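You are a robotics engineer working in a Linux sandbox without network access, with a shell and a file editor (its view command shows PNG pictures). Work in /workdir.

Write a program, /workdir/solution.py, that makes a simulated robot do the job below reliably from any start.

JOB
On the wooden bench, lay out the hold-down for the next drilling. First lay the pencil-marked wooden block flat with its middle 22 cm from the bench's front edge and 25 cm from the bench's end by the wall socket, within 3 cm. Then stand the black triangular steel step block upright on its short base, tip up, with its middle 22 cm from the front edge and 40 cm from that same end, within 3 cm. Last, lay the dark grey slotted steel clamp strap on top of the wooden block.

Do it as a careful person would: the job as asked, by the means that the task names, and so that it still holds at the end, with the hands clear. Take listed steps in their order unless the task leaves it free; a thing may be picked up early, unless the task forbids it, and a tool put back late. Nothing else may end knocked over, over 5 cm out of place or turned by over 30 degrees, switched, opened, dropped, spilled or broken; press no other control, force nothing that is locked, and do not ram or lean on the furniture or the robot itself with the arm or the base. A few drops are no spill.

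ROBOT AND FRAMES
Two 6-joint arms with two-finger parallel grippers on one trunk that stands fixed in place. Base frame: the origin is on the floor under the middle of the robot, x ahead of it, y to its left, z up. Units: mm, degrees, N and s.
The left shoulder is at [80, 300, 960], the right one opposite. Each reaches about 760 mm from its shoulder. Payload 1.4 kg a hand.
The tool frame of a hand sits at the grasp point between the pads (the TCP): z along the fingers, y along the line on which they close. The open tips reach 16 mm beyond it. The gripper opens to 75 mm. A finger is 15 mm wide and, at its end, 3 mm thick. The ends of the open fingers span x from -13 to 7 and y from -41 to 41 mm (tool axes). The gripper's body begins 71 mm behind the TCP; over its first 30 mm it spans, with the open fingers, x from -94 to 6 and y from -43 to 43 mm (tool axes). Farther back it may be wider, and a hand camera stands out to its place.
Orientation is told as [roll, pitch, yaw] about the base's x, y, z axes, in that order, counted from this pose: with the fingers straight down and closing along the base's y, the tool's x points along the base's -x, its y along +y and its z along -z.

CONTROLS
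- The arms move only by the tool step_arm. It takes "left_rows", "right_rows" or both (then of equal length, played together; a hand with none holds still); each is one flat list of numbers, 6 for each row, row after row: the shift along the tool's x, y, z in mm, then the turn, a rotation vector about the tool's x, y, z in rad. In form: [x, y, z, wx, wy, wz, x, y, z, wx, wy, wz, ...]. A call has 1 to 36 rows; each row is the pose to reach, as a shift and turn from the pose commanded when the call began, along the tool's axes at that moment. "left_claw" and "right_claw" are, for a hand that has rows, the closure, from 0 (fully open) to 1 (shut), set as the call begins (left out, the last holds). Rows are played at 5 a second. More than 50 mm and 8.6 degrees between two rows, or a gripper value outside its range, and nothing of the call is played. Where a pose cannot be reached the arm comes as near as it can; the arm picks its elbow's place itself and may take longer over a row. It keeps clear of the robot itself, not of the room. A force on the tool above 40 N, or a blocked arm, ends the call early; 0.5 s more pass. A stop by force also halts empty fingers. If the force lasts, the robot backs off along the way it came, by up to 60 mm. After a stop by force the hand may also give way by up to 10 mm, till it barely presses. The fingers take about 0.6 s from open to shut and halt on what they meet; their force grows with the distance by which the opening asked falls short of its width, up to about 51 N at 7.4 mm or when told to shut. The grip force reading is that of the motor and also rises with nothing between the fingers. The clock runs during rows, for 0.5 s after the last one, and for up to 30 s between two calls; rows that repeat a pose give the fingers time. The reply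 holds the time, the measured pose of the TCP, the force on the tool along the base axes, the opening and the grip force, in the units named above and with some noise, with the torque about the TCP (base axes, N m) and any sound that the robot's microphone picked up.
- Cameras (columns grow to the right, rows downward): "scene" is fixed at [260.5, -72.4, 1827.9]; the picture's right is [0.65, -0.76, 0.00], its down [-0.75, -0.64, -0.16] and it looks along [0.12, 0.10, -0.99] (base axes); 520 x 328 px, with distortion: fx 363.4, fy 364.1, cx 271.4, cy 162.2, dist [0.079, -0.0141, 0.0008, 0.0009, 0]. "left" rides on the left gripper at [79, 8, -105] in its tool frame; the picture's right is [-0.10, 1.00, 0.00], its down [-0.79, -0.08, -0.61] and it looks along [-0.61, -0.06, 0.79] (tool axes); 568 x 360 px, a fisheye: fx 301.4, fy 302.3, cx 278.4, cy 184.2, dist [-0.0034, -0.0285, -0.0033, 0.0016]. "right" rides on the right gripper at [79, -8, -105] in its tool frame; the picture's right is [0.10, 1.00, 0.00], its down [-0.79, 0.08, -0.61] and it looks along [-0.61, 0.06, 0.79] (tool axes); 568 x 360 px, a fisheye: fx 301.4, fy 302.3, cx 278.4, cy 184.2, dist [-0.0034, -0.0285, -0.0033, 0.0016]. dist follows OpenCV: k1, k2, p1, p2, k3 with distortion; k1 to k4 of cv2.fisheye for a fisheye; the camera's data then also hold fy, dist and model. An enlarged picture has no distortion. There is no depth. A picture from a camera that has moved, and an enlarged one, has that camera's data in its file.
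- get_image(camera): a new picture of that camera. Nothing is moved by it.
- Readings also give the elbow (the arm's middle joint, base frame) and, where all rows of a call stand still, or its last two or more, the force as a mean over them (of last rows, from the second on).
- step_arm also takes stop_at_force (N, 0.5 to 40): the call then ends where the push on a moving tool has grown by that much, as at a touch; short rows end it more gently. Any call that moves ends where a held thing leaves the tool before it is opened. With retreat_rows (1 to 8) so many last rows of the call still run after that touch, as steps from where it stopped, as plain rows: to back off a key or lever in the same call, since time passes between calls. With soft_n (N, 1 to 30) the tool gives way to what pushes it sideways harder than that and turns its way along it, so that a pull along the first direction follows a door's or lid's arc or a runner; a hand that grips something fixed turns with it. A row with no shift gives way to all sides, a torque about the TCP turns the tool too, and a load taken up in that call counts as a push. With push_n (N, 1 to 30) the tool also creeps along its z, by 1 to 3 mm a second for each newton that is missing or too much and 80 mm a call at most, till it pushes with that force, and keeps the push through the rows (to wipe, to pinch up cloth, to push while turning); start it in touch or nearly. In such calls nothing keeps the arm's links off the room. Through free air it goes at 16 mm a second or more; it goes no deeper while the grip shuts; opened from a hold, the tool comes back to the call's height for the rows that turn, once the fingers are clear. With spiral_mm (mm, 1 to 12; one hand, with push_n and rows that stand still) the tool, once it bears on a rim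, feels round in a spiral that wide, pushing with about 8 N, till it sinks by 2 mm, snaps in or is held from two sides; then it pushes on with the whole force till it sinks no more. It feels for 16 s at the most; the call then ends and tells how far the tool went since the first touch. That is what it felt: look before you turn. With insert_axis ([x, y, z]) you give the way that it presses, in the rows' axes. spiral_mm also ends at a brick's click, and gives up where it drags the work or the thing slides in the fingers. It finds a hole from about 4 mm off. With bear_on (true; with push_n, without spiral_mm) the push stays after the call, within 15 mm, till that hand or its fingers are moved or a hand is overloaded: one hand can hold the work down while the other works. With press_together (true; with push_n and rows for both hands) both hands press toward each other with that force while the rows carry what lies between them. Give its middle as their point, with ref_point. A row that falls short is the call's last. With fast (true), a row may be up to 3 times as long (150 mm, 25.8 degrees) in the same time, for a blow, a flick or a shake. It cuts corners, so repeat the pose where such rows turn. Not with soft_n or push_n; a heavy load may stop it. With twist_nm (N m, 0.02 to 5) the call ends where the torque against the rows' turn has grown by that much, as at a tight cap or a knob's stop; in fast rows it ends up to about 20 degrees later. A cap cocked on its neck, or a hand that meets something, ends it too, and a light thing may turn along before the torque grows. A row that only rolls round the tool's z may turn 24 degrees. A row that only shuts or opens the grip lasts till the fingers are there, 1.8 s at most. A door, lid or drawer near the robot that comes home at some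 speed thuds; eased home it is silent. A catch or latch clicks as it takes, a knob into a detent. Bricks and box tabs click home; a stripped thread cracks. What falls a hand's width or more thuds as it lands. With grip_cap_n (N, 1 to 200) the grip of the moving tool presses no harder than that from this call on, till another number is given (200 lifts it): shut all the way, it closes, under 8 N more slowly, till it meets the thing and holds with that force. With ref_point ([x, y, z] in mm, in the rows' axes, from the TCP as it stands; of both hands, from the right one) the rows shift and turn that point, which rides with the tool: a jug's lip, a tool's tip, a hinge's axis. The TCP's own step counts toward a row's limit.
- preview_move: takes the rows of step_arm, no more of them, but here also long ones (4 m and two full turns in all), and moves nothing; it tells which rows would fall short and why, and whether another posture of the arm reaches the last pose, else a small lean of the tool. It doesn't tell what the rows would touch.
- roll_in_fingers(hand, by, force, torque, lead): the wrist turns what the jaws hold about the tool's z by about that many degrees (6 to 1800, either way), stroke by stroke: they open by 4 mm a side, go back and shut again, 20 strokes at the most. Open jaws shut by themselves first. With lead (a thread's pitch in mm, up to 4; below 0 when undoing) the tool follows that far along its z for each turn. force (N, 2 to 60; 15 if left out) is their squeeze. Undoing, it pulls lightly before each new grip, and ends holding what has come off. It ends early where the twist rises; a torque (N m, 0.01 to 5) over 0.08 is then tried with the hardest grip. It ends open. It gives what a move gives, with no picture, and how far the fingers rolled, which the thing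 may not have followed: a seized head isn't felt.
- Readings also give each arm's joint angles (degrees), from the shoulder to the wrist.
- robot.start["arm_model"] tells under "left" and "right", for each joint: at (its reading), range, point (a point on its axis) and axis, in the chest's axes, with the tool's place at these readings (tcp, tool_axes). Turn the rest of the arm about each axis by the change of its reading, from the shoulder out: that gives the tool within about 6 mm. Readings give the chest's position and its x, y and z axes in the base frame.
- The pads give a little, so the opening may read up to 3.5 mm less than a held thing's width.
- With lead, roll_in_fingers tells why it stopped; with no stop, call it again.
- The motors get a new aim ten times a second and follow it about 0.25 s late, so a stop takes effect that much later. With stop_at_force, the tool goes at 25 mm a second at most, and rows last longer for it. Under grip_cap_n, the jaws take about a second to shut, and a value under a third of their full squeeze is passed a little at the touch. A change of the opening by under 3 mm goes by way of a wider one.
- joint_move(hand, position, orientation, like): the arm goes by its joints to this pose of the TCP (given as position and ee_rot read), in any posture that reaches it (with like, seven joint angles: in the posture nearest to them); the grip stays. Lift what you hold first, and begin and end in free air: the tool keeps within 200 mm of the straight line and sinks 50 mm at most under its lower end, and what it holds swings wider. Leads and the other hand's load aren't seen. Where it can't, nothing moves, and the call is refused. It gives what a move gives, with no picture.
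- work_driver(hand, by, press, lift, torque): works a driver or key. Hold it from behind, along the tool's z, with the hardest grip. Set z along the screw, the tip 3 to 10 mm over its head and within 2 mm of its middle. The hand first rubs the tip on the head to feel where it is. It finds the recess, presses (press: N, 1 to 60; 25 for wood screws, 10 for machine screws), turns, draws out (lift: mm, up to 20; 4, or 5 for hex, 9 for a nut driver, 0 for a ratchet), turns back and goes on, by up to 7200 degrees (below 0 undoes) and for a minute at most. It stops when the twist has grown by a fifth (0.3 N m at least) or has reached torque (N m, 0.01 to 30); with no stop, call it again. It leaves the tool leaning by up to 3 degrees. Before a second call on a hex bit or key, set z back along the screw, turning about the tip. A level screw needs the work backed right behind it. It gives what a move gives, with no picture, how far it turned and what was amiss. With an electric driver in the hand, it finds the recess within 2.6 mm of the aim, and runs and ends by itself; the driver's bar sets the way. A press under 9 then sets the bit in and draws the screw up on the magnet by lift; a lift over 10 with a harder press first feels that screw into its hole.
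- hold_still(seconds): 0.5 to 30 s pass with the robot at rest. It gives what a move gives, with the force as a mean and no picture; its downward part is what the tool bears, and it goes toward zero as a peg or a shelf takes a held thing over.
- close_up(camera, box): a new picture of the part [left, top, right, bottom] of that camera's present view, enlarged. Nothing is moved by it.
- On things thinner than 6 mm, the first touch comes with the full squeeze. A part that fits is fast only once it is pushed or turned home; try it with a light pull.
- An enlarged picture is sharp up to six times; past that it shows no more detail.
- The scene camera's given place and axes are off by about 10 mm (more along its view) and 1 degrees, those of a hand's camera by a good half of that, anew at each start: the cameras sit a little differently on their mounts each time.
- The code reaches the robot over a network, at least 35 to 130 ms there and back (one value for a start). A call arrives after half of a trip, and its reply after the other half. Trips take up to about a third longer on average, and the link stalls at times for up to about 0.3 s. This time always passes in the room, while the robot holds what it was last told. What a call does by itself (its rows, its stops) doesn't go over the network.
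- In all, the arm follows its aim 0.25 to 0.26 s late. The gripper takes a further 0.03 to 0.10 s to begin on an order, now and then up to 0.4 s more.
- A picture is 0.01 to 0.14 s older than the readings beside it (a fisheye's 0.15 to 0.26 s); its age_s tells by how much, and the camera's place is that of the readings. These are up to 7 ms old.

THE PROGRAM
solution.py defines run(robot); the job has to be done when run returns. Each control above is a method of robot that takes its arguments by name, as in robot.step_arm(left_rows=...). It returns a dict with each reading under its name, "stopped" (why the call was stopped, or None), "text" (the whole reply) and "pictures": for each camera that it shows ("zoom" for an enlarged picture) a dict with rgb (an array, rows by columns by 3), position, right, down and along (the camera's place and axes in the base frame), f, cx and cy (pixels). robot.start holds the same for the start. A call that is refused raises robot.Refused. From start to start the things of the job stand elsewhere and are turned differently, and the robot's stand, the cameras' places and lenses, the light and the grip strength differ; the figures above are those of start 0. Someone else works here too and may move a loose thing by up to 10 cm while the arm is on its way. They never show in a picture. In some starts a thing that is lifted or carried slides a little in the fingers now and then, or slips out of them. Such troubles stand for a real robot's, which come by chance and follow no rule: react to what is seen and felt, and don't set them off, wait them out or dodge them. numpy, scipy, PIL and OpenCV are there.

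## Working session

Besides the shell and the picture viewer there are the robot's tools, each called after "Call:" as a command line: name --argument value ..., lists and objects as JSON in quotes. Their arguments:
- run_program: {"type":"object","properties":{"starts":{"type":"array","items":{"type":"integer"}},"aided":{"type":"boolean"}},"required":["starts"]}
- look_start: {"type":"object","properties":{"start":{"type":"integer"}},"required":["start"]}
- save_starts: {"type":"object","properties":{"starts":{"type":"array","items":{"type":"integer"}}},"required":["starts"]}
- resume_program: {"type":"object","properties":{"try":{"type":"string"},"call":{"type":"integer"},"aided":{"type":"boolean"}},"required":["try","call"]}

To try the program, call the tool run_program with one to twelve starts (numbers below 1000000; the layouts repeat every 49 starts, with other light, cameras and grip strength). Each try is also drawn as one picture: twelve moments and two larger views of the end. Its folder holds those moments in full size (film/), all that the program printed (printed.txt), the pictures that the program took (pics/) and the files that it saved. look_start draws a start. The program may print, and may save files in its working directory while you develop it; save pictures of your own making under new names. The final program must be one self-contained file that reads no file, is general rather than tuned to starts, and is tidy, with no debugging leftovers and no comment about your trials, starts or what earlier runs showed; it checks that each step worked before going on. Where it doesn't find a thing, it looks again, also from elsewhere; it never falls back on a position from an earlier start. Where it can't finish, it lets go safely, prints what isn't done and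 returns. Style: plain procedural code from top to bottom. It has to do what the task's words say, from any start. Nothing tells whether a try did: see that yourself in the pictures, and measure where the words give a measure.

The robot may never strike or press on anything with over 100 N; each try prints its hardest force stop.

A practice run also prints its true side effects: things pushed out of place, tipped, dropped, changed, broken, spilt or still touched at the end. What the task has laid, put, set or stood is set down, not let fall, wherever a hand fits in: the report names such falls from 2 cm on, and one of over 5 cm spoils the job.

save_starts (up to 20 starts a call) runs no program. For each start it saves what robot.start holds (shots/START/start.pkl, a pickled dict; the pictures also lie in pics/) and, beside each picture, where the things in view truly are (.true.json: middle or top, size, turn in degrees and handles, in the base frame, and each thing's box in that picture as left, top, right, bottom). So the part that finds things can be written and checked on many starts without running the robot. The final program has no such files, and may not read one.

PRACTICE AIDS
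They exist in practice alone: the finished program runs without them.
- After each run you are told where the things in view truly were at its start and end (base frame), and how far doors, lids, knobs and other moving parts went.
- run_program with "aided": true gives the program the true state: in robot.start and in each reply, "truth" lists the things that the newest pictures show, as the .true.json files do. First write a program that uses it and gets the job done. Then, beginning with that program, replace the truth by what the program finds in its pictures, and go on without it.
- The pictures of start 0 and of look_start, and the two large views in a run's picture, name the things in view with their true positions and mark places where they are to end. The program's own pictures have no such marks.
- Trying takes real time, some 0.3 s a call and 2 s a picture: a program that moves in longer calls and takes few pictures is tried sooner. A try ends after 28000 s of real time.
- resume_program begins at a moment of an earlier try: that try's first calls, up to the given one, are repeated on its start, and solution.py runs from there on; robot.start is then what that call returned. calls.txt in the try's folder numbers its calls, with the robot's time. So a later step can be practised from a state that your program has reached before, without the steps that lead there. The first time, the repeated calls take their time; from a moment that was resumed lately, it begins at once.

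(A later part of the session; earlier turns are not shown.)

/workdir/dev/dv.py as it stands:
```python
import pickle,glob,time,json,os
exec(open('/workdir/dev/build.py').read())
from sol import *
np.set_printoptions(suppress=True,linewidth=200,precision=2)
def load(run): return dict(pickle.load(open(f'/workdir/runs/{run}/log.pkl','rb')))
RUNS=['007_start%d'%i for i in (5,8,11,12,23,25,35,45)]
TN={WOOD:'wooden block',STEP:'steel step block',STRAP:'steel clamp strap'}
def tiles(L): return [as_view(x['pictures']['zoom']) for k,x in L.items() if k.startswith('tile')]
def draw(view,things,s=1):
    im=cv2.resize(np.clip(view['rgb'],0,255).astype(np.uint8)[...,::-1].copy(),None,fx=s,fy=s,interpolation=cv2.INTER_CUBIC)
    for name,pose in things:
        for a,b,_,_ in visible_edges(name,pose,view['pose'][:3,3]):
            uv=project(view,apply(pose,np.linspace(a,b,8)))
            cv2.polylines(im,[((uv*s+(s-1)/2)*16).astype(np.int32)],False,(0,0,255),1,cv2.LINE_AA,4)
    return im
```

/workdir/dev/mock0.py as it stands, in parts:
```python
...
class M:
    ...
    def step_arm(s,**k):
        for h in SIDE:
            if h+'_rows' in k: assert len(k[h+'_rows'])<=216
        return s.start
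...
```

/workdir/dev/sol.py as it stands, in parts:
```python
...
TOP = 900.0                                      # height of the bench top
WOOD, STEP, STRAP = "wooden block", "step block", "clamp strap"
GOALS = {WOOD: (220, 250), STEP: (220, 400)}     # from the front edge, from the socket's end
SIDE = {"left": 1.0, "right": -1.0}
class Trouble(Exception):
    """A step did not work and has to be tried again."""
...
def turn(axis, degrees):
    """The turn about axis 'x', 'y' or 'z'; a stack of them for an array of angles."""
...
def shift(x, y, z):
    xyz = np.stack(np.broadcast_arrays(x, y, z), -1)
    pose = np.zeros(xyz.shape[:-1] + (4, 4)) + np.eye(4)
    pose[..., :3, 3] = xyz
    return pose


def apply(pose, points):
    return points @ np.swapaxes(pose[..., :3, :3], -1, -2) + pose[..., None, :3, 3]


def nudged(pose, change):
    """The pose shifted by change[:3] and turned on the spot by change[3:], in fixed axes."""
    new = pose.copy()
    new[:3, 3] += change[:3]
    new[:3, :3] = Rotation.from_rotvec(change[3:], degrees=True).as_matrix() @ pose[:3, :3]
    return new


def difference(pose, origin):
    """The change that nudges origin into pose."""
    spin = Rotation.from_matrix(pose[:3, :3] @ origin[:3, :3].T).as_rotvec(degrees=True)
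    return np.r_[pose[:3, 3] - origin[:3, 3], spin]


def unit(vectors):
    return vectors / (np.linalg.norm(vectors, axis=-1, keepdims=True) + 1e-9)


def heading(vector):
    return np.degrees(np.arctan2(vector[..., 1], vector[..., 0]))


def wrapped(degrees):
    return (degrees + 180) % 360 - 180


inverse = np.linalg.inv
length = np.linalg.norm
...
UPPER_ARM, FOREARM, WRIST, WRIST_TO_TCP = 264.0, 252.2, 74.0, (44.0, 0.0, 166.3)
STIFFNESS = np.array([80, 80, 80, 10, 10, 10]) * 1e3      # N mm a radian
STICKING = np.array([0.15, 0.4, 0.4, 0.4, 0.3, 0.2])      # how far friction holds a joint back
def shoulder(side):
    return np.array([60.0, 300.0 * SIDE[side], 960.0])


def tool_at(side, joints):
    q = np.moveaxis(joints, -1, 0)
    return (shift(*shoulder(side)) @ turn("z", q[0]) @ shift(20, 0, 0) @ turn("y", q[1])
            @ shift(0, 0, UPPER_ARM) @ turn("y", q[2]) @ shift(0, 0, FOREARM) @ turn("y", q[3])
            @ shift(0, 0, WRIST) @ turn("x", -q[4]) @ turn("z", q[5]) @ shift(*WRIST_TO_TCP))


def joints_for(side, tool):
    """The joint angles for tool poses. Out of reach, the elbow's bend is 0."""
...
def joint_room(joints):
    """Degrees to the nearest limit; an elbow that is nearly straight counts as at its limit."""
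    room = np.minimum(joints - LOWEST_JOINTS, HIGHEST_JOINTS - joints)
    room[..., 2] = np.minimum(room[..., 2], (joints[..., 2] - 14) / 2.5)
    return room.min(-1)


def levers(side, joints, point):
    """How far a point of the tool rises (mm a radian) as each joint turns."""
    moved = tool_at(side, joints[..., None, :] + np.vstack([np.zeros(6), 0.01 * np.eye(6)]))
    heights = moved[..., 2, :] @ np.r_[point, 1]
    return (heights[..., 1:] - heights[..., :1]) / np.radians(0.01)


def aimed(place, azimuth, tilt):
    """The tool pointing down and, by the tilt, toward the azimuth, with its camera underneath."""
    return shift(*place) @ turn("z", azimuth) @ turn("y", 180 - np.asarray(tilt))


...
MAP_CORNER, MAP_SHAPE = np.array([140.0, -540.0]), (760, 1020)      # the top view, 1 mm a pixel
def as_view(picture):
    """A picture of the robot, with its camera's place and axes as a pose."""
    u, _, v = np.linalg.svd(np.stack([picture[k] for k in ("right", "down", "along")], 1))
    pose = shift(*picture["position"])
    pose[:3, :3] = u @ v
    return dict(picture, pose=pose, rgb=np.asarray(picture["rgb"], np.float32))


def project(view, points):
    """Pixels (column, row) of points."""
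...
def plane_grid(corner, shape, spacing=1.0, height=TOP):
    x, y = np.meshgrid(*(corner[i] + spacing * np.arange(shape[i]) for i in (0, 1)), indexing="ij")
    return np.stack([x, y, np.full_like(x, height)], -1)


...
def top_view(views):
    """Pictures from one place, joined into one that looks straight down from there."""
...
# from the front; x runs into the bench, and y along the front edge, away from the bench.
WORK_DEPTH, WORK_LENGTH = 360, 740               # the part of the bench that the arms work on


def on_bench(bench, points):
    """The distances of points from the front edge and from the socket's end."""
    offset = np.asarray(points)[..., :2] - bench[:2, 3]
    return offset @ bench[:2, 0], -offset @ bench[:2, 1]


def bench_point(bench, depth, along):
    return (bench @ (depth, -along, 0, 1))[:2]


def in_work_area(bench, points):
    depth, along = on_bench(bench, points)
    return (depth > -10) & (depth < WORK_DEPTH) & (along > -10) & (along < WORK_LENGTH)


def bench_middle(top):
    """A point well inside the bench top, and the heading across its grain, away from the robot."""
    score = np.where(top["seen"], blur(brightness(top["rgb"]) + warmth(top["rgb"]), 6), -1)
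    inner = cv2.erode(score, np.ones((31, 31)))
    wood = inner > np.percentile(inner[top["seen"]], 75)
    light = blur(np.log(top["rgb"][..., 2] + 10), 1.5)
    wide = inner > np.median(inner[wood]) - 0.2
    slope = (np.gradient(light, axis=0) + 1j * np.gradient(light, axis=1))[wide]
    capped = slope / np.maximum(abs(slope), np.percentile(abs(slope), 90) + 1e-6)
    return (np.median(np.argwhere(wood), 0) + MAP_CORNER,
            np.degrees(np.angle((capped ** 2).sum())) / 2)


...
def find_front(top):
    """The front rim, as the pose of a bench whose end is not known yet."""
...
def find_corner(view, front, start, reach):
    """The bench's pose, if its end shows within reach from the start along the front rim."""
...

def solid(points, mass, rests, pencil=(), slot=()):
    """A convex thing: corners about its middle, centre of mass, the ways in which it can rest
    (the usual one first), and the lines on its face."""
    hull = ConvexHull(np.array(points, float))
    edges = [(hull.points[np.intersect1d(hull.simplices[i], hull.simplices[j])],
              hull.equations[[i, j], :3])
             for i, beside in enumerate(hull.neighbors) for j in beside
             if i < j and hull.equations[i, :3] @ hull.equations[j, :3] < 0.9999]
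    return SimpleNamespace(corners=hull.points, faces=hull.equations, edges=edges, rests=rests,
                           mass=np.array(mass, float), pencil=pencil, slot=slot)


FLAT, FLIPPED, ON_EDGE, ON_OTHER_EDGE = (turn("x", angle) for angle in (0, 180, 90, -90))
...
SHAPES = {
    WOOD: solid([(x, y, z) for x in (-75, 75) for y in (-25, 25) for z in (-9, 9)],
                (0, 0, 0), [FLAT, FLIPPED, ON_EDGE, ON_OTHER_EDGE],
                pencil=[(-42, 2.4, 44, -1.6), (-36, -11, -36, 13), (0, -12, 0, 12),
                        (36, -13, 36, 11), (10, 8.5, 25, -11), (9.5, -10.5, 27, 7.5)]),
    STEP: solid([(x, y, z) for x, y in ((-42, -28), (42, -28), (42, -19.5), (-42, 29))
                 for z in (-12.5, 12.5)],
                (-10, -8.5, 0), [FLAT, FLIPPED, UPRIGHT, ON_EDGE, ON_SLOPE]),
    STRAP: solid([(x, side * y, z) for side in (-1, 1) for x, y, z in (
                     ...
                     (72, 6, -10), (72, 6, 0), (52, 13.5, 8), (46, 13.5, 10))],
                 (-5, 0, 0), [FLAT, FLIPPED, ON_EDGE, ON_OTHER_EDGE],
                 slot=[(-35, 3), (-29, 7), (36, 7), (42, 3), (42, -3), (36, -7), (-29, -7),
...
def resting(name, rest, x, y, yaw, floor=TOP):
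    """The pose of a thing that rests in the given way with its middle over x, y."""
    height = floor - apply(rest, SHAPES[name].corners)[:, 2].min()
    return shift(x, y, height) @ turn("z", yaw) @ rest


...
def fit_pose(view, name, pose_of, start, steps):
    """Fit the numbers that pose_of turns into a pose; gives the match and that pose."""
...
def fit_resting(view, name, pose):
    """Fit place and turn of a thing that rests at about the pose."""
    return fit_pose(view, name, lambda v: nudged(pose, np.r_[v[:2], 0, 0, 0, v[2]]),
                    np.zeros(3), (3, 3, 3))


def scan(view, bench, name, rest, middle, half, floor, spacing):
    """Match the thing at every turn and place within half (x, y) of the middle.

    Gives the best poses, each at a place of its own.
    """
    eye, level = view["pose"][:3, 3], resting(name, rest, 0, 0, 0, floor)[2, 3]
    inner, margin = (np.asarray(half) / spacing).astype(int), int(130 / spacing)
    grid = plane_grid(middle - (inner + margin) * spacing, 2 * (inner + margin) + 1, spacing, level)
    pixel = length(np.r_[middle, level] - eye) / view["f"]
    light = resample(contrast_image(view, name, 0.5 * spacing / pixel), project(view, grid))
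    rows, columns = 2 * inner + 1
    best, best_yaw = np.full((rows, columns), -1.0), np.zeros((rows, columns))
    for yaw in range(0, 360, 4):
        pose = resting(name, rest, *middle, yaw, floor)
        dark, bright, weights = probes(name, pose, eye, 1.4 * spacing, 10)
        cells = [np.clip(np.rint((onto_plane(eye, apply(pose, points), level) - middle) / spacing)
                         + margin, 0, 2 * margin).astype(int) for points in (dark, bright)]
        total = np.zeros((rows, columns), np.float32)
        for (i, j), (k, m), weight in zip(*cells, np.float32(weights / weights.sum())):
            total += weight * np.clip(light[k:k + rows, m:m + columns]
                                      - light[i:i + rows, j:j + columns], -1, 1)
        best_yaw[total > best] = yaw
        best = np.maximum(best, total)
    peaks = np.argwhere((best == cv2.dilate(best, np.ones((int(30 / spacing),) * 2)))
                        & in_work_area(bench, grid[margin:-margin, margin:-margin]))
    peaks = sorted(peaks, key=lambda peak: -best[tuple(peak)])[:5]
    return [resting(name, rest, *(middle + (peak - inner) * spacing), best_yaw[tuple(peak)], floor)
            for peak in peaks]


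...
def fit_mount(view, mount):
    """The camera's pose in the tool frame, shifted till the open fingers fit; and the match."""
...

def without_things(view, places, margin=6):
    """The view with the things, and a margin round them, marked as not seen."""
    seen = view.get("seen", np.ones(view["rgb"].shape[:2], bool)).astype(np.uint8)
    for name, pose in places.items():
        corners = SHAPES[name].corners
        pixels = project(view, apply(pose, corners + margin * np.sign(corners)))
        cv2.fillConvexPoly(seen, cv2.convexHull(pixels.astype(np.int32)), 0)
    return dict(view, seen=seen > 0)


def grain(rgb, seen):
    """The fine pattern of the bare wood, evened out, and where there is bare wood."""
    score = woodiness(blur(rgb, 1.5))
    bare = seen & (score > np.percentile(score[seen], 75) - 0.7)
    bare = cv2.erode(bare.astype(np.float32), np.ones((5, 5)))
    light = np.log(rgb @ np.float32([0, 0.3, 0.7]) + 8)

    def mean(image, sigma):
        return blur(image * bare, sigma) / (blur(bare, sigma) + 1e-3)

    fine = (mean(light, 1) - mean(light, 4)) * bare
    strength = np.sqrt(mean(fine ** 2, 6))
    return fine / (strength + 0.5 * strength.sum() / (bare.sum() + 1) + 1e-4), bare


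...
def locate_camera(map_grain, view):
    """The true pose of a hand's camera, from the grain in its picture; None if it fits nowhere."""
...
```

```bash
cd /workdir/dev; python - <<'EOF'
s=open('parts/25_bench.py').read()
s=s.replace('''WORK_DEPTH, WORK_LENGTH = 360, 740               # the part of the bench that the arms work on
''','''WORK_DEPTH = 360                                 # how far into the bench things are looked for
''')
i=s.index("def in_work_area");j=s.index("def bench_middle")
s=s[:i]+s[j:]
s=s.replace('''    return (bench @ (depth, -along, 0, 1))[:2]''','''    return (bench @ shift(depth, -along, 0))[..., :2, 3]''')
open('parts/25_bench.py','w').write(s)
s=open('parts/30_things.py').read()
s=s.replace('''    peaks = np.argwhere((best == cv2.dilate(best, np.ones((int(30 / spacing),) * 2)))
                        & in_work_area(bench, grid[margin:-margin, margin:-margin]))
''','''    depth, _ = on_bench(bench, grid[margin:-margin, margin:-margin])
    peaks = np.argwhere((best == cv2.dilate(best, np.ones((int(30 / spacing),) * 2)))
                        & (depth > -10) & (depth < WORK_DEPTH))
''')
s=s.replace('''    return SimpleNamespace(corners=hull.points, faces=hull.equations, edges=edges, rests=rests,
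                           mass=np.array(mass, float), pencil=pencil, slot=slot)''','''    outline = np.vstack([np.linspace(*ends, int(length(ends[1] - ends[0]) / 12) + 2)
                         for ends, _ in edges])
    return SimpleNamespace(corners=hull.points, faces=np.unique(hull.equations.round(4), axis=0),
                           edges=edges, outline=outline, mass=np.array(mass, float),
                           weight=weight, rests=rests, pencil=pencil, slot=slot)''')
s=s.replace("def solid(points, mass, rests,","def solid(points, mass, weight, rests,").replace("centre of mass, the ways in which it can rest\n    (the usual one first), and","centre of mass, weight, the ways in which it\n    can rest (the usual one first), and")
s=s.replace("(0, 0, 0), [FLAT, FLIPPED, ON_EDGE, ON_OTHER_EDGE]","(0, 0, 0), 0.7, [FLAT, FLIPPED]").replace("(-10, -8.5, 0), [","(-10, -8.5, 0), 5.3, [").replace("(-5, 0, 0), [","(-5, 0, 0), 3.9, [")
s+='''def mass_point(name, pose):
    return apply(pose, SHAPES[name].mass[None])[..., 0, :]


def underside(name, pose):
    return apply(pose, SHAPES[name].corners)[..., 2].min(-1)


def room_on_wood(wood, strap):
    """How far the strap's centre of mass lies inside the rim of the block's top."""
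    x, y, _ = apply(inverse(wood), mass_point(STRAP, strap)[None])[0]
    return min(75 - abs(x), 25 - abs(y))


def gap(points, places):
    """The least distance from each set of points to the things (below 0: inside one)."""
    least = np.full(points.shape[:-2], np.inf)
    for name, pose in places.items():
        faces = (SHAPES[name].faces @ inverse(pose)).astype(np.float32)
        distance = points.astype(np.float32) @ faces[:, :3].T + faces[:, 3]
        least = np.minimum(least, distance.max(-1).min(-1))
    return least


def all_but(places, *names):
    return {name: pose for name, pose in places.items() if name not in names}


'''
open('parts/30_things.py','w').write(s)
s=open('parts/15_arm.py').read()
s+='''def finger_points(opening):
    """Points on the finger on the tool's +y side."""
    return np.array([(x, opening / 2 + y, z)
                     for z, thick in ((16, 3), (4, 5), (-10, 7), (-27, 14), (-45, 23), (-62, 24))
                     for x in np.linspace(6.5, -4 - 0.73 * (16 - z), 2 + (16 - z) // 30)
                     for y in (0, thick)])


def hand_points(opening=OPEN):
    """Points on the fingers, the gripper's body and the camera (tool frame)."""
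    finger = finger_points(opening)
    body = [(x, y, z) for x in (6, -44, -94) for y in (-43, -14, 14, 43) for z in (-71, -105, -140)]
    ball = [20 * np.array((np.cos(a), y, np.sin(a))) for a in np.arange(0, 6.2, np.pi / 6)
            for y in (-1, 0, 1)]
    return np.vstack([finger, finger * (1, -1, 1), body, np.add(ball, (79, 0, -105)),
                      [(25, 0, -110), (45, 0, -110)]])


'''
s=s.replace("STIFFNESS =","OPEN = 75.0\nSTIFFNESS =")
open('parts/15_arm.py','w').write(s)
EOF
cat > parts/40_move.py <<'EOF'
# ---------------------------------------------------------------- moving the arms

PARKED = np.array([66.0, -14.0, 93.0, 91.5, 0.0, 0.0])      # left arm; out of the scene's way
CLEAR = TOP + 110                                # an empty hand travels above this


def pose_read(reply, side):
    roll, pitch, yaw = reply[side + "_ee_rot"]
    return (shift(*reply[side + "_position"]) @ turn("z", yaw) @ turn("y", pitch)
            @ turn("x", roll) @ turn("y", 180))


def new_hand(start, side):
    pose = pose_read(start, side)
    joints = joints_for(side, pose)
    return SimpleNamespace(
        side=side, read=pose, width=start[side + "_grip_width"],
        commanded=pose, command_known=False,     # the pose that the next rows are counted from
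        aim=joints, trend=np.zeros(6), bias=np.zeros(6),
        load=0.0, load_point=np.zeros(3), holds=None,
        mount=None, mount_match=-1.0, sightings=[], errors=np.zeros(12))


def skew(errors):
    """The shift and turn from the robot's base frame to the frame of the top view."""
    return nudged(shift(500, 0, TOP), errors[:6]) @ shift(-500, 0, -TOP)


def true_pose(side, joints, errors):
    return skew(errors) @ tool_at(side, joints + errors[6:])


def believed(hand):
    return true_pose(hand.side, joints_for(hand.side, hand.read), hand.errors)


def joints_to(hand, poses):
    """The joint readings at which the hand truly has these poses."""
    return joints_for(hand.side, inverse(skew(hand.errors)) @ poses) - hand.errors[6:]


def note(job, reply):
    for hand in job.hands.values():
        hand.read, hand.width = pose_read(reply, hand.side), reply[hand.side + "_grip_width"]
    return reply


def play(job, hand, path, load=None, opening=None, **options):
    """Send joint angles, one set a row, with allowance for friction and for the sag under a
    load, which changes evenly on the way to the one given."""
    loads = np.linspace(hand.load, hand.load if load is None else load, len(path) + 1)[1:]
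    sag = -np.degrees(levers(hand.side, path, hand.load_point) * loads[:, None] / STIFFNESS)
    if opening is not None:
        options[hand.side + "_claw"] = 1 - opening / OPEN
    commands = []
    for joints, sunk in zip(path, sag):
        hand.trend = np.clip(hand.trend + (joints - hand.aim) / 0.15, -1, 1)
        hand.aim = joints
        commands.append(tool_at(hand.side, joints - sunk + hand.trend * STICKING + hand.bias))
    hand.load = loads[-1]
    for first in range(0, len(commands), 36):
        steps = inverse(hand.commanded) @ np.array(commands[first:first + 36])
        rows = np.c_[steps[:, :3, 3], Rotation.from_matrix(steps[:, :3, :3]).as_rotvec()]
        reply = note(job, job.robot.step_arm(**{hand.side + "_rows": rows.ravel().tolist()},
                                             **options))
        hand.commanded = hand.commanded @ steps[-1]
        if reply["stopped"]:
            restart_from_reading(hand)
            raise Trouble(reply["stopped"])


def restart_from_reading(hand):
    hand.commanded, hand.command_known = hand.read, False
    hand.aim, hand.bias, hand.load = joints_for(hand.side, hand.read), np.zeros(6), 0.0


def follow(job, hand, path, speed, **options):
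    """Go along a path of joint angles, easing in and out; speed is the top one, in mm a row."""
    path = np.vstack([hand.aim, path])
    tools = tool_at(hand.side, path)
    steps = inverse(tools[:-1]) @ tools[1:]
    angles = np.degrees(Rotation.from_matrix(steps[:, :3, :3]).magnitude())
    way = np.r_[0, np.cumsum(np.maximum(length(steps[:, :3, 3], axis=1), 6 * angles) + 1e-6)]
    count = int(way[-1] / speed * np.pi / 2) + 2
    stops = way[-1] * (1 - np.cos(np.pi * np.arange(1, count + 1) / count)) / 2
    play(job, hand, np.array([np.interp(stops, way, joint) for joint in path.T]).T, **options)


def glide(job, hand, pose, speed, **options):
    """Go straight to a true pose that is near."""
    here = true_pose(hand.side, hand.aim, hand.errors)
    poses = [nudged(here, part * difference(pose, here)) for part in np.linspace(0.1, 1, 10)]
    follow(job, hand, joints_to(hand, np.array(poses)), speed, **options)


def off_aim(hand):
    """The shift from where the hand should be to where it is."""
    return hand.read[:3, 3] - tool_at(hand.side, hand.aim)[:3, 3]


def settle(job, hand, within):
    """Take out what the soft joints have left of the way."""
    for _ in range(4):
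        if length(off_aim(hand)) < within:
            return
        missing = hand.aim - joints_for(hand.side, hand.read)
        hand.trend = np.where(abs(missing) > 0.12, np.sign(missing), hand.trend)
        hand.bias = np.clip(hand.bias + 0.7 * missing, -4, 4)
        play(job, hand, np.array([hand.aim] * 2))


def set_opening(job, hand, opening, **options):
    play(job, hand, np.array([hand.aim] * 5), opening=opening, **options)


def raised(hand, path):
    """The joint angles with the shoulder lifted so far that the hand is clear of everything."""
    path = path.copy()
    for _ in range(3):
        points = apply(true_pose(hand.side, path, hand.errors), hand_points())
        reach = length(points[..., :2] - shoulder(hand.side)[:2], axis=-1)
        path[:, 1] -= np.degrees(np.maximum((CLEAR - points[..., 2]) / np.maximum(reach, 250), 0)).max(1)
    return path


def travel(job, hand, joints):
    """Take the empty hand up, across and down to the joint angles."""
    start, end = raised(hand, np.array([hand.aim, joints]))
    hand.bias = np.zeros(6)
    follow(job, hand, np.vstack([np.linspace(hand.aim, start, 5),
                                 raised(hand, np.linspace(start, end, 30)),
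                                 np.linspace(end, joints, 5)]), 36)
    if length(off_aim(hand)) > 25 and hand.command_known:
        restart_from_reading(hand)
        raise Trouble(f"the {hand.side} hand did not get to its place")


def park(job, hand):
    joints = PARKED * (SIDE[hand.side], 1, 1, 1, 1, 1)
    if abs(hand.aim - joints).max() > 1:
        travel(job, hand, joints)
    if not hand.command_known:
        pose = tool_at(hand.side, joints)
        angles = Rotation.from_matrix((pose @ turn("y", 180))[:3, :3]).as_euler("xyz", degrees=True)
        note(job, job.robot.joint_move(hand=hand.side, position=pose[:3, 3].tolist(),
                                       orientation=angles.tolist()))
        hand.commanded, hand.command_known = pose, True


def leave_start(job, hand):
    """The fingers may start right in front of the bench's rim: back off before going up."""
    glide(job, hand, shift(-25, 0, 0) @ hand.read, 20, opening=OPEN)
    glide(job, hand, shift(-15, 0, 1010 - hand.read[2, 3]) @ hand.read, 30)
    park(job, hand)


EOF
cat > parts/50_look.py <<'EOF'
# ---------------------------------------------------------------- looking

FOUND = {WOOD: 0.62, STEP: 0.75, STRAP: 0.72}    # the least match that counts as the thing


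def scene_close_ups(job):
    """Enlarged pictures of the scene camera that cover what the arms can reach."""
    area = (plane_grid((300, -440), (24, 42), 20) if job.bench is None
            else apply(job.bench, plane_grid((-20, -720), (20, 39), 20, 0)))
    pixels = project(job.scene, area).reshape(-1, 2)
    size = np.array(job.scene["rgb"].shape[1::-1])
    views = []
    for tile in np.ndindex(3, 3):
        low = np.rint(size * 0.323 * tile).astype(int)
        high = np.minimum(low + np.rint(size * 0.354).astype(int), size)
        if ((pixels > low) & (pixels < high)).all(1).sum() > 4:
            reply = job.robot.close_up(camera="scene", box=low.tolist() + high.tolist())
            views.append(as_view(reply["pictures"]["zoom"]))
    return views


def joined(job, views):
    return top_view([dict(view, pose=shift(0, 0, job.scene_lift) @ view["pose"]) for view in views])


def scale_error(top, wood):
    """How much higher the scene camera is than it is said to be, by the block's known size."""
    ray = top["pose"][:3, 3] - wood[:3, 3]
    _, fitted = fit_pose(top, WOOD, lambda v: nudged(wood, np.r_[np.r_[v[:2], 0] + ray * v[3] / 100,
                                                                 0, 0, v[2]]),
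                         np.zeros(4), (2, 2, 1, 2))
    return float(np.clip(wood[2, 3] - fitted[2, 3], -35, 35))


def look(job, hand):
    """A picture of the empty hand's camera with its true pose, and whether the grain in it
    confirmed that pose. Each such sighting improves what is known of the arm's errors."""
    note(job, job.robot.hold_still(seconds=0.5))
    view = as_view(job.robot.get_image(camera=hand.side)["pictures"][hand.side])
    match, mount = fit_mount(view, inverse(hand.read) @ view["pose"])
    if match > hand.mount_match:
        hand.mount_match, hand.mount = match, mount
    view = without_fingers(view, hand.mount, hand.width)
    view["pose"] = believed(hand) @ hand.mount
    camera = locate_camera(job.grain, without_things(view, job.places))
    if camera is None:
        return view, False
    hand.sightings.append((joints_for(hand.side, hand.read), camera))

    def misses(errors):
        each = np.array([difference(seen @ inverse(hand.mount), true_pose(hand.side, joints, errors))
                         for joints, seen in hand.sightings]) / (3, 3, 3, 0.5, 0.5, 0.5)
        each[-1] *= 5
        return np.r_[each.ravel(), errors / (20, 20, 4, 1, 1, 1, 1, 1, 1, 2.5, 2.5, 2.5)]

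    hand.errors = least_squares(misses, hand.errors).x
    return dict(view, pose=camera), True


def look_over(job, hand, point):
    """Look at the bench round a point, from above and as near as the arm reaches."""
    azimuth = heading(point - shoulder(hand.side)[:2])
    for back in range(60, 400, 20):
        place = point - back * turn("z", azimuth)[:2, 0]
        joints = joints_to(hand, aimed((*place, TOP + 150), azimuth, 25))
        if joint_room(joints) > 4:
            travel(job, hand, joints)
            return look(job, hand)
    raise Trouble("a part of the bench is out of the hands' sight")


def nearest_hand(job, point):
    return min(job.hands.values(), key=lambda hand: length(point[:2] - shoulder(hand.side)[:2]))


def best_fit(job, view, name, guesses):
    """The best match and pose from the guesses, also tried end for end."""
    view = without_things(view, {other: pose for other, pose in job.places.items()
                                 if other == STRAP and name == WOOD}, 3)
    match, pose = max((fit_resting(view, name, guess) for guess in guesses),
                      key=lambda fit: fit[0], default=(-1, None))
    if name == STRAP and match > 0.5:
        floor = TOP + 18 * (WOOD in job.places and room_on_wood(job.places[WOOD], pose) > 0)
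        ray = pose[:3, 3] - view["pose"][:3, 3]
        pose = shift(*ray * (floor - underside(name, pose)) / ray[2]) @ pose
        match, pose = max((fit_resting(view, name, nudged(pose, (0, 0, 0, 0, 0, yaw)))
                           for yaw in (0, 180)), key=lambda fit: fit[0])
    return match, pose


def search(job, view, name, middle, half):
    """The thing's pose within half (x, y) of the middle, or None."""
    best = (FOUND[name], None)
    for rest in SHAPES[name].rests:
        guesses = scan(view, job.bench, name, rest, np.asarray(middle), half, TOP, 2.5)
        best = max(best, best_fit(job, view, name, guesses), key=lambda fit: fit[0])
        if best[0] > FOUND[name] + 0.13:
            break
    return best[1]


def recheck(job, view, name, expected):
    """The thing's pose if it rests as and about where it is expected, else None."""
    guesses = [shift(x, y, 0) @ expected for x, y in ((0, 0), (7, 0), (-7, 0), (0, 7), (0, -7))]
    match, pose = best_fit(job, view, name, guesses)
    return pose if match > FOUND[name] and length(pose[:3, 3] - expected[:3, 3]) < 25 else None


def find_in(job, view, name, expected, middle, half):
    pose = None if expected is None else recheck(job, view, name, expected)
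    if pose is None:
        pose = search(job, view, name, middle, half)
    if pose is None:
        job.places.pop(name, None)
    else:
        job.places[name] = pose


def find_things(job, top):
    for name in (STRAP, WOOD, STEP):
        find_in(job, top, name, job.places.get(name), (520, -30), (290, 460))


def find_with_hands(job, name, expected):
    """Look for a thing from close by: first where it is expected, then all over."""
    points = [bench_point(job.bench, depth, along)
              for along in (100, 280, 460, 640) for depth in (90, 240)]
    if expected is not None:
        points = sorted(points + [expected[:2, 3]], key=lambda p: length(p - expected[:2, 3]))
    for point in points:
        hand = nearest_hand(job, point)
        park(job, job.hands["left" if hand.side == "right" else "right"])
        view, _ = look_over(job, hand, point)
        find_in(job, view, name, expected, point, (130, 130))
        if name in job.places:
            break
    park(job, hand)


def survey(job):
    """Find all three things anew, with the hands out of the way."""
    for hand in job.hands.values():
        park(job, hand)
    expected = dict(job.places)
    find_things(job, joined(job, scene_close_ups(job)))
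    for name in SHAPES:
        if name not in job.places:
            find_with_hands(job, name, expected.get(name))


def map_bench(job):
    """Make the top view and find the front edge and the things in it."""
    views = scene_close_ups(job)
    top = joined(job, views)
    job.bench = find_front(top)
    find_things(job, top)
    if WOOD in job.places:
        job.scene_lift += scale_error(top, job.places[WOOD])
        top = joined(job, views)
        job.bench = find_front(top)
        find_things(job, top)
    top = without_things(top, job.places)
    depth, _ = on_bench(job.bench, plane_grid(MAP_CORNER, MAP_SHAPE))
    job.grain, bare = grain(top["rgb"], top["seen"] & (depth > 3))
    free = np.maximum(bare, ~without_things(dict(top, seen=depth < np.inf), job.places, 20)["seen"])
    job.free_radius = cv2.distanceTransform(free.astype(np.uint8), cv2.DIST_L2, 3)
    return top


def get_bearings(job):
    """Find the bench, and let each hand find out where it truly is over it."""
    top = map_bench(job)
    corner = find_corner(top, job.bench, 0, 700)
    if corner is not None:
        job.bench = corner
    for hand in job.hands.values():
        _, abreast = on_bench(job.bench, shoulder(hand.side))
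        for inward in (150, 50, 250, -50, 350):
            along = abreast + SIDE[hand.side] * inward
            point = bench_point(job.bench, 130, along if corner is None else max(along, 270 - inward))
            view, confirmed = look_over(job, hand, point)
            if confirmed and corner is None:
                corner = find_corner(without_things(view, job.places), job.bench, along + 100, 450)
                job.bench = job.bench if corner is None else corner
            if confirmed and corner is not None:
                break
        park(job, hand)
        if corner is None:
            raise Trouble("the bench's end is not to be seen")
    for name in SHAPES:
        if name not in job.places:
            find_with_hands(job, name, None)


EOF
python - <<'EOF'
s=open('/workdir/dev/parts/35_hand_cam.py').read()
i=s.index("def without_things");j=s.index("def grain(")
s=s[:i]+'''def without(view, outlines):
    """The view with what lies within each set of pixels marked as not seen."""
    seen = view.get("seen", np.ones(view["rgb"].shape[:2], bool)).astype(np.uint8)
    for pixels in outlines:
        cv2.fillConvexPoly(seen, cv2.convexHull(pixels.astype(np.int32)), 0)
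    return dict(view, seen=seen > 0)


def without_things(view, places, margin=6):
    return without(view, [project(view, apply(pose, SHAPES[name].outline
                                              + margin * np.sign(SHAPES[name].outline)))
                          for name, pose in places.items()])


def without_fingers(view, mount, opening):
    finger = np.vstack([finger_points(opening - 3), finger_points(opening + 3) + (0, 0, 2)])
    return without(view, [project(dict(view, pose=mount), finger * (1, side, 1))
                          for side in (1, -1)])


'''+s[j:]
open('/workdir/dev/parts/35_hand_cam.py','w').write(s)
EOF
cat > parts/60_plan.py <<'EOF'
# ---------------------------------------------------------------- planning

SHORT_OF_GOAL = (0, 6, 12, 17)                   # how far a thing may be put short of its goal
RELAY_COST = 7.0


def is_upright(pose):
    return pose[2, 0] > 0.95


def grip_width(name, pose):
    """The thing's narrower level axis, along which the fingers close, and its size there."""
    sizes = np.where(abs(pose[2, :3]) < 0.3, np.ptp(SHAPES[name].corners, axis=0), np.inf)
    return pose[:3, sizes.argmin()], sizes.min()


def approach_opening(width):
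    return min(OPEN, width + 30)


def grips_on(name, pose):
    """Tool poses in the thing's own frame that hold it by its flat sides, and their costs."""
    if name == STEP:
        back, tilt, height = np.meshgrid((2, 10), np.arange(-30, 61, 5), (48, 56))
        costs = (back / 10) ** 2 + (height - 48) / 16
    else:
        back, tilt = np.meshgrid(np.arange(5, 66 if name == WOOD else 51, 7.5), np.arange(-35, 51, 5))
        height = 3 + 16 * np.cos(np.radians(tilt)) + 6.5 * abs(np.sin(np.radians(tilt)))
        costs = ((back - 5) / (35 if name == WOOD else 14)) ** 2
    back, tilt, height = back.ravel(), tilt.ravel(), height.ravel()
    tools = aimed((np.where(tilt < 0, back, -back), 0, height), 0, tilt)
    above = apply(tools, hand_points()[len(finger_points(OPEN)) * 2:])[..., 2].min(-1)
    costs = costs.ravel() + ((tilt - 25) / 40) ** 2 + np.maximum(22 - above, 0) ** 2 / 60
    level = (shift(*mass_point(name, pose)[:2], underside(name, pose))
             @ turn("z", heading(grip_width(name, pose)[0]) + np.array([[90], [-90]])))
    usable = above > 8
    return ((inverse(pose) @ level @ tools[usable]).reshape(-1, 4, 4), np.tile(costs[usable], 2))


def tool_costs(hand, tools, opening, others):
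    """Costs of tool poses: high near the joints' limits or other things, endless beyond."""
    room = joint_room(joints_to(hand, tools))
    costs = np.where(room > 2, np.maximum(10 - room, 0) ** 2 / 16, np.inf)
    near = np.zeros(room.shape, bool)
    for pose in others.values():
        near |= length(tools[..., :2, 3] - pose[:2, 3], axis=-1) < 260
    near = np.argwhere(near & (room > 2))
    for first in range(0, len(near), 2000):
        batch = tuple(near[first:first + 2000].T)
        free = gap(apply(tools[batch], hand_points(opening)), others)
        costs[batch] += np.where(free > 4, np.maximum(20 - free, 0) ** 2 / 60, np.inf)
    return costs


def spun(pose, place, yaw):
    """The resting thing, turned by yaw and with its middle over the place."""
    return (shift(place[..., 0], place[..., 1], 0) @ turn("z", yaw)
            @ shift(-pose[0, 3], -pose[1, 3], 0) @ pose)


def crowding(name, poses, others):
    free = gap(apply(poses, SHAPES[name].outline), others)
    return np.where(free > 10, np.maximum(35 - free, 0) ** 2 / 150, np.inf)


def goal_poses(job, name, pose):
    """The poses at which the thing counts as put in its place, and their costs."""
    if name == STRAP:
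        wood = job.places[WOOD]
        along, off = (a.ravel() for a in np.meshgrid(np.arange(-24, 25, 8), np.arange(0, 360, 5)))
        places = (wood @ shift(along, 0, 0))[:, :2, 3]
        poses = spun(pose, places, heading(wood[:3, 0]) - heading(pose[:3, 0]) + off)
        poses = shift(0, 0, TOP + 18 - underside(name, pose)) @ poses
        costs = (along / 14) ** 2 + (wrapped(2 * off) / 2 / 8) ** 2
        return poses, costs + crowding(name, poses, all_but(job.places, STRAP, WOOD))
    goal = bench_point(job.bench, *GOALS[name])
    short, toward, yaw = (a.ravel() for a in np.meshgrid(SHORT_OF_GOAL, (120, 150, 180, 210, 240),
                                                         np.arange(0, 360, 6)))
    poses = spun(pose, goal + short[:, None] * turn("z", toward)[:, :2, 0], yaw)
    costs = (short / 6) ** 2 + crowding(name, poses, all_but(job.places, name))
    if name == WOOD:
        # Pointing between the shoulders, the block takes the strap lengthwise from either hand.
        costs += (wrapped(2 * (heading(poses[:, :3, 0]) - heading(goal - (60, 0)) - 10)) / 50) ** 2
    once = (short > 0) | (toward == 180)
    return poses[once], costs[once]


def spare_poses(job, name, pose):
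    """Poses on free parts of the bench where the thing can wait, and their costs."""
    depth, along, yaw = (a.ravel() for a in np.meshgrid(
        np.arange(60, 241, 40), np.arange(80, 601, 40), np.arange(0, 360, 15)))
    poses = spun(shift(0, 0, TOP - underside(name, pose)) @ pose,
                 bench_point(job.bench, depth, along), yaw)
    outline = apply(poses, SHAPES[name].outline)
    cells = np.moveaxis(outline[..., :2] - MAP_CORNER, -1, 0)
    costs = (length(poses[:, :2, 3] - pose[:2, 3], axis=1) / 150
             + crowding(name, poses, all_but(job.places, name))
             + 6 * (map_coordinates(job.free_radius, cells, order=0).min(1) < 8))
    for other in all_but(GOALS, name):
        nearest = length(outline[..., :2] - bench_point(job.bench, *GOALS[other]), axis=-1).min(1)
        costs += np.maximum(100 - nearest, 0) / 5 * (not in_place(job, other))
    return poses[costs < 20], costs[costs < 20]


def onward_costs(job, name, pose, spares):
    """What it costs to take the thing from each spare pose to its goal in one go."""
    grips, grip_costs = grips_on(name, pose)
    goals, goal_costs = goal_poses(job, name, pose)
    others, best = all_but(job.places, name), np.full(len(spares), np.inf)
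    opening = approach_opening(grip_width(name, pose)[1])
    for hand in job.hands.values():
        ending = grip_costs + (tool_costs(hand, goals[:, None] @ grips, opening, others)
                               + goal_costs[:, None]).min(0)
        good = np.argsort(ending)[:40]
        best = np.minimum(best, (tool_costs(hand, spares[:, None] @ grips[good], opening, others)
                                 + ending[good]).min(1))
    return best


def carry_path(job, hand, name, start, end, grip, opening):
    """The thing's poses on a low way from over the start to over the end, or None."""
    others, part = all_but(job.places, name), np.linspace(0, 1, 25)
    way = end[:2, 3] - start[:2, 3]
    yaw = heading((end @ inverse(start))[:3, 0])
    floors = [underside(name, start), underside(name, end)]
    points = np.vstack([SHAPES[name].outline, apply(grip, hand_points(opening))])
    for height in (max(floors) + 20, TOP + 44):
        for bow in (0, 50, -50, 100, -100):
            places = (start[:2, 3] + part[:, None] * way
                      + bow * np.sin(np.pi * part)[:, None] * unit(way[::-1] * (-1, 1)))
            poses = shift(0, 0, height - floors[0]) @ spun(start, places, yaw * part)
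            depth, along = on_bench(job.bench, places)
            free = gap(apply(poses, points), others)
            if (joint_room(joints_to(hand, poses @ grip)).min() > 0.5
                    and free.min() >= min(14, free[0] - 1, free[-1] - 1)
                    and depth.min() >= min(40, depth[0]) and along.min() >= min(40, along[0])
                    and depth.max() <= max(260, depth[0])):
                return poses
    return None


def over_tool(tool, back, up):
    """The tool pose drawn back along the bench, away from where it points, and lifted."""
    return shift(*(-back * unit(tool[:3, 2] * (1, 1, 0)) + (0, 0, up))) @ tool


def best_move(job, name, start, grips, grip_costs, targets, target_costs, opening):
    """The cheapest way to carry the thing to one of the targets, or None.

    grip_costs holds, for each hand, the cost of taking the thing with each grip.
    """
    others, sides, totals = all_but(job.places, name), list(job.hands), []
    targets, target_costs = targets[np.isfinite(target_costs)], target_costs[np.isfinite(target_costs)]
    for side in sides:
        good = np.isfinite(grip_costs[side])
        total = np.full((len(targets), len(grips)), np.inf)
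        total[:, good] = (tool_costs(job.hands[side], targets[:, None] @ grips[good], opening, others)
                          + grip_costs[side][good] + target_costs[:, None])
        totals.append(total)
    totals = np.array(totals)
    for index in np.argsort(totals, None)[:300]:
        side, target, grip = np.unravel_index(index, totals.shape)
        if not np.isfinite(totals[side, target, grip]):
            break
        hand = job.hands[sides[side]]
        path = carry_path(job, hand, name, start, targets[target], grips[grip], opening)
        if path is not None:
            return SimpleNamespace(name=name, hand=hand, choice=grip, grip=grips[grip], path=path,
                                   end=targets[target], opening=opening,
                                   cost=totals[side, target, grip])
    return None


def taking_costs(job, name, tools, opening):
    """For each hand, what it costs to come down to each tool pose."""
    above = np.array([over_tool(tool, 15, 45) for tool in tools])
    return {side: np.maximum(*(tool_costs(hand, poses, opening, all_but(job.places, name))
                               for poses in (tools, above)))
            for side, hand in job.hands.items()}


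def plan_carry(job, name, targets, target_costs):
    pose = job.places[name]
    grips, costs = grips_on(name, pose)
    opening = approach_opening(grip_width(name, pose)[1])
    costs = {side: costs + taking
             for side, taking in taking_costs(job, name, pose @ grips, opening).items()}
    return best_move(job, name, pose, grips, costs, targets, target_costs, opening)


def plan_to_goal(job, name):
    """Straight to the goal, or to a spare place from which that goes better."""
    pose = job.places[name]
    direct = plan_carry(job, name, *goal_poses(job, name, pose))
    if direct and direct.cost < RELAY_COST + 2:
        return direct
    spares, costs = spare_poses(job, name, pose)
    relay = plan_carry(job, name, spares, costs + RELAY_COST + onward_costs(job, name, pose, spares))
    return min(filter(None, (direct, relay)), key=lambda move: move.cost, default=None)


def tipped_up(pose, parts):
    """The lying step block's poses as it tips up about the lower edge of its base."""
    base = apply(pose, SHAPES[STEP].corners[SHAPES[STEP].corners[:, 0] < 0])
    hinge = base[base[:, 2] < base[:, 2].min() + 3].mean(0)
    axis = unit(np.cross(pose[:3, 0], (0, 0, 1)))
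    angle = np.degrees(np.arccos(pose[2, 0]))
    return np.array([nudged(shift(*hinge), np.r_[0, 0, 0, axis * angle * part]) @ shift(*-hinge) @ pose
                     for part in parts])


PINCH, FINGERTIP = np.array([20.0, -18.0, 0.0]), np.array([1.0, 0.0, 14.0])


def pinch_path(pose, pointing, tilt):
    """Tool poses that pinch the lying step block near its tip and raise that till it hangs."""
    pinch = apply(pose, PINCH[None])[0]
    own = apply(inverse(pose), np.r_[pinch[:2], min(pinch[2], TOP + 9)][None])
    tips = apply(tipped_up(pose, np.linspace(0, 1, 10)), own)[:, 0]
    return aimed(tips.T, heading(pose[:3, 0]) + pointing, tilt) @ shift(*-FINGERTIP)


def plan_standing_up(job, with_goal):
    pose, opening = job.places[STEP], 55.0
    upright = tipped_up(pose, [1.0])[0]
    options = [(pointing, tilt) for pointing in (180, 0) for tilt in range(0, 45, 5)]
    paths = np.array([pinch_path(pose, *option) for option in options])
    costs = np.array([((tilt - 30) / 20) ** 2 for _, tilt in options])
    others = all_but(job.places, STEP)
    costs = {side: costs + taking + tool_costs(job.hands[side], paths, 20, others).max(1)
             for side, taking in taking_costs(job, STEP, paths[:, 0], opening).items()}
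    spares, spare_costs = spare_poses(job, STEP, upright)
    spare_costs += length(spares[:, :2, 3] - upright[:2, 3], axis=1) / 60
    if with_goal:
        spare_costs += np.minimum(onward_costs(job, STEP, upright, spares), 60)
    move = best_move(job, STEP, upright, inverse(upright) @ paths[:, -1], costs, spares, spare_costs,
                     opening)
    if move:
        move.pinch = options[move.choice]
    return move


EOF
cat > parts/70_job.py <<'EOF'
# ---------------------------------------------------------------- handling the things

def look_before_taking(job, hand, name, tool):
    """Look at the thing from close by; it must still be where it was."""
    for back, up, less_tilt in ((50, 75, 8), (50, 75, 0), (25, 70, 0), (15, 50, 0)):
        joints = joints_to(hand, over_tool(tool, back, up) @ turn("y", less_tilt))
        if joint_room(joints) > 2:
            break
    travel(job, hand, joints)
    view, _ = look(job, hand)
    match, pose = fit_resting(view, name, job.places[name])
    if match < FOUND[name] - 0.15 or length(pose[:3, 3] - job.places[name][:3, 3]) > 15:
        raise Trouble(f"the {name} is no longer where it was")
    job.places[name] = pose


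def take(job, hand, name, tool, opening, widths, force=200):
    """Come down to the tool pose and shut the fingers; the opening must end between widths."""
    glide(job, hand, over_tool(tool, 15, 45), 20, opening=opening)
    glide(job, hand, over_tool(tool, 0, 25), 12)
    settle(job, hand, 3)
    glide(job, hand, tool, 8)
    if length(off_aim(hand)) > 9:
        raise Trouble(f"the fingers met something on the way to the {name}")
    settle(job, hand, 2)
    set_opening(job, hand, 0, grip_cap_n=force)
    if not widths[0] < hand.width < widths[1]:
        raise Trouble(f"the fingers did not get hold of the {name}")
    hand.holds = name


def check_hold(hand, least):
    if hand.width < least:
        name, hand.holds = hand.holds, None
        raise Trouble(f"the {name} slipped out of the fingers")


def set_down(job, hand, tool):
    """Lower the held thing to where the tool has this pose, let the bench take its weight and
    feel that it does."""
    glide(job, hand, shift(0, 0, 4) @ tool, 6)
    hand.bias = np.zeros(6)
    for depth in (8, 16, 24, 32):
        glide(job, hand, shift(0, 0, -depth) @ tool, 3, load=0.0)
        if off_aim(hand)[2] > 5:
            break
    hand.holds = None


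def let_go(job, hand, opening):
    """Open, and draw the hand up and back."""
    set_opening(job, hand, opening, grip_cap_n=200)
    hand.load = 0.0
    tool = believed(hand)
    glide(job, hand, over_tool(tool, 10, 30), 10)
    glide(job, hand, over_tool(tool, 35, 70), 20, opening=OPEN)


def carry_and_put(job, move, least_width):
    hand, name = move.hand, move.name
    glide(job, hand, move.path[0] @ move.grip, 8, load=SHAPES[name].weight)
    settle(job, hand, 5)
    check_hold(hand, least_width)
    job.places[name] = move.end
    follow(job, hand, joints_to(hand, move.path @ move.grip), 18)
    settle(job, hand, 3)
    check_hold(hand, least_width)
    set_down(job, hand, move.end @ move.grip)
    let_go(job, hand, move.opening)


def carry(job, move):
    hand, name = move.hand, move.name
    look_before_taking(job, hand, name, job.places[name] @ move.grip)
    _, width = grip_width(name, job.places[name])
    take(job, hand, name, job.places[name] @ move.grip, move.opening, (width - 6, width + 4))
    hand.load_point = mass_point(name, inverse(move.grip))
    carry_and_put(job, move, width - 8)


def stand_up(job, move):
    """Pinch the step block near its tip and raise it; it swings upright by its own weight."""
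    hand = move.hand
    look_before_taking(job, hand, STEP, pinch_path(job.places[STEP], *move.pinch)[0])
    tools = pinch_path(job.places[STEP], *move.pinch)
    on_its_side = abs(job.places[STEP][2, 2]) > 0.7
    take(job, hand, STEP, tools[0], move.opening, (12, 30), 200 if on_its_side else 18)
    hand.load_point = FINGERTIP
    follow(job, hand, joints_to(hand, tools[:2]), 5, load=SHAPES[STEP].weight / 2)
    follow(job, hand, joints_to(hand, shift(0, 0, np.linspace(0, 10, 8)) @ tools[2:]), 10,
           load=SHAPES[STEP].weight)
    carry_and_put(job, move, 6)


def withdraw(job):
    """After trouble: put down what a hand still holds, open it and take it away."""
    for hand in job.hands.values():
        if hand.holds and hand.width > 3:
            set_down(job, hand, shift(0, 0, -25) @ believed(hand))
        hand.holds = None
        if hand.width < OPEN - 3 or believed(hand)[2, 3] < TOP + 70:
            let_go(job, hand, min(OPEN, max(hand.width + 30, 55)))
        park(job, hand)


# ---------------------------------------------------------------- the job

def in_place(job, name):
    if name not in job.places:
        return False
    pose = job.places[name]
    if name == STRAP:
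        return WOOD in job.places and room_on_wood(job.places[WOOD], pose) > 12
    return (length(pose[:2, 3] - bench_point(job.bench, *GOALS[name])) < 23
            and (name == WOOD or is_upright(pose)))


def move_on(job, name, to_goal=True):
    """Take the thing one stage toward its goal, or to a spare place; False if there is no way."""
    pose = job.places[name]
    if name == STEP and not is_upright(pose):
        move, action = plan_standing_up(job, to_goal), stand_up
    elif to_goal:
        move, action = plan_to_goal(job, name), carry
    else:
        move, action = plan_carry(job, name, *spare_poses(job, name, pose)), carry
    if move:
        action(job, move)
    return bool(move)


def work_on(job, name):
    if name not in job.places:
        raise Trouble(f"the {name} is not to be found")
    if name == WOOD and STRAP in job.places and underside(STRAP, job.places[STRAP]) > TOP + 9:
        if move_on(job, STRAP, to_goal=False):
            return
    elif move_on(job, name):
        return
    goal = bench_point(job.bench, *GOALS[WOOD if name == STRAP else name])
    in_the_way = sorted((other for other in all_but(job.places, name) if not in_place(job, other)),
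                        key=lambda other: length(job.places[other][:2, 3] - goal))
    if not any(move_on(job, other, to_goal=False) for other in in_the_way):
        raise Trouble(f"the arms have no way to bring the {name} to its place")


def not_done(job):
    return [name for name in (WOOD, STEP, STRAP) if not in_place(job, name)]


def run(robot):
    job = SimpleNamespace(
        robot=robot, hands={side: new_hand(robot.start, side) for side in SIDE},
        scene=as_view(robot.start["pictures"]["scene"]), scene_lift=0.0,
        bench=None, grain=None, free_radius=None, places={})
    for hand in job.hands.values():
        leave_start(job, hand)
    get_bearings(job)
    for _ in range(12):
        if not not_done(job):
            break
        try:
            work_on(job, not_done(job)[0])
        except Trouble as trouble:
            print("Trouble:", trouble)
            withdraw(job)
        survey(job)
    print("Not done:", not_done(job))
EOF
cat > t_plan.py <<'EOF'
from dv import *
import sys
def mkjob(i):
    s=pickle.load(open(f'../shots/{i}/start.pkl','rb'))
    T={t['name']:t for t in json.load(open(f'../shots/{i}/pics/000_scene.true.json'))['things']}
    top=T['side bench top'];B=shift(*top['top'])@turn('z',top['yaw']+90)@shift(-323,750,0)
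    yaw={WOOD:T[TN[WOOD]]['yaw'],STEP:top['yaw']+90-176,STRAP:T[TN[STRAP]]['yaw']+90}
    return SimpleNamespace(hands={h:new_hand(s,h) for h in SIDE},bench=B,free_radius=np.full(MAP_SHAPE,99.),
        places={n:resting(n,FLAT,*T[TN[n]]['centre'][:2],yaw[n]) for n in SHAPES})
import sol
def fake(job,m):
    t=m.end@m.grip;g=mass_point(m.name,inverse(m.grip))
    print(f"{m.name[:2]}{'^' if hasattr(m,'pinch') else ''}:{m.hand.side[0]} c{m.cost:.0f} t{np.degrees(np.arcsin(-t[2,0])):.0f} d{length((t[:3,3]-mass_point(m.name,m.end))[:2]):.0f} @%.0f,%.0f"%on_bench(job.bench,m.end[:3,3]),end=' ')
    if m.name==STRAP: print('a%.0f'%(wrapped(2*(heading(m.end[:3,0])-heading(job.places[WOOD][:3,0])))/2),end=' ')
    print('|',end=' ')
    job.places[m.name]=m.end
sol.carry=sol.stand_up=fake
def sim(job):
    t=time.time()
    for k in range(8):
        if not not_done(job): break
        try: work_on(job,not_done(job)[0])
        except Trouble as e: print('FAIL',not_done(job)[0],end=' ');break
    print('%.0fs'%(time.time()-t),flush=True)
if __name__=='__main__':
  for i in (map(int,sys.argv[1:]) if sys.argv[1:] else range(49)):
    print(i,end=' ');sim(mkjob(i))
EOF
python t_plan.py 0 5 11 25 27
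```

```text
0 wo:l c0 t40 d12 @220,250 | st^:r c1 t30 d14 @100,320 | st:r c0 t45 d2 @220,400 | cl:l c18 t30 d50 @196,253 a-10 | 5s
5 wo:l c0 t40 d12 @220,250 | st^:r c1 t30 d14 @100,320 | st:r c0 t45 d2 @220,400 | cl:r c19 t35 d50 @196,253 a10 | 4s
11 wo:l c0 t25 d5 @220,250 | st^:r c1 t30 d14 @100,320 | st:r c0 t50 d2 @220,400 | cl:r c18 t30 d5 @60,280 a6 | cl:l c10 t-30 d5 @220,250 a15 | 8s
25 wo:l c2 t45 d35 @220,250 | st^:l c4 t40 d15 @100,320 | st:l c3 t60 d10 @220,400 | cl:r c27 t30 d5 @60,520 a-42 | cl:l c20 t35 d50 @196,253 a-10 | 2s
27 wo:l c0 t40 d12 @220,250 | st^:r c1 t30 d14 @100,320 | st:r c0 t45 d2 @220,400 | FAIL clamp strap 3s
```

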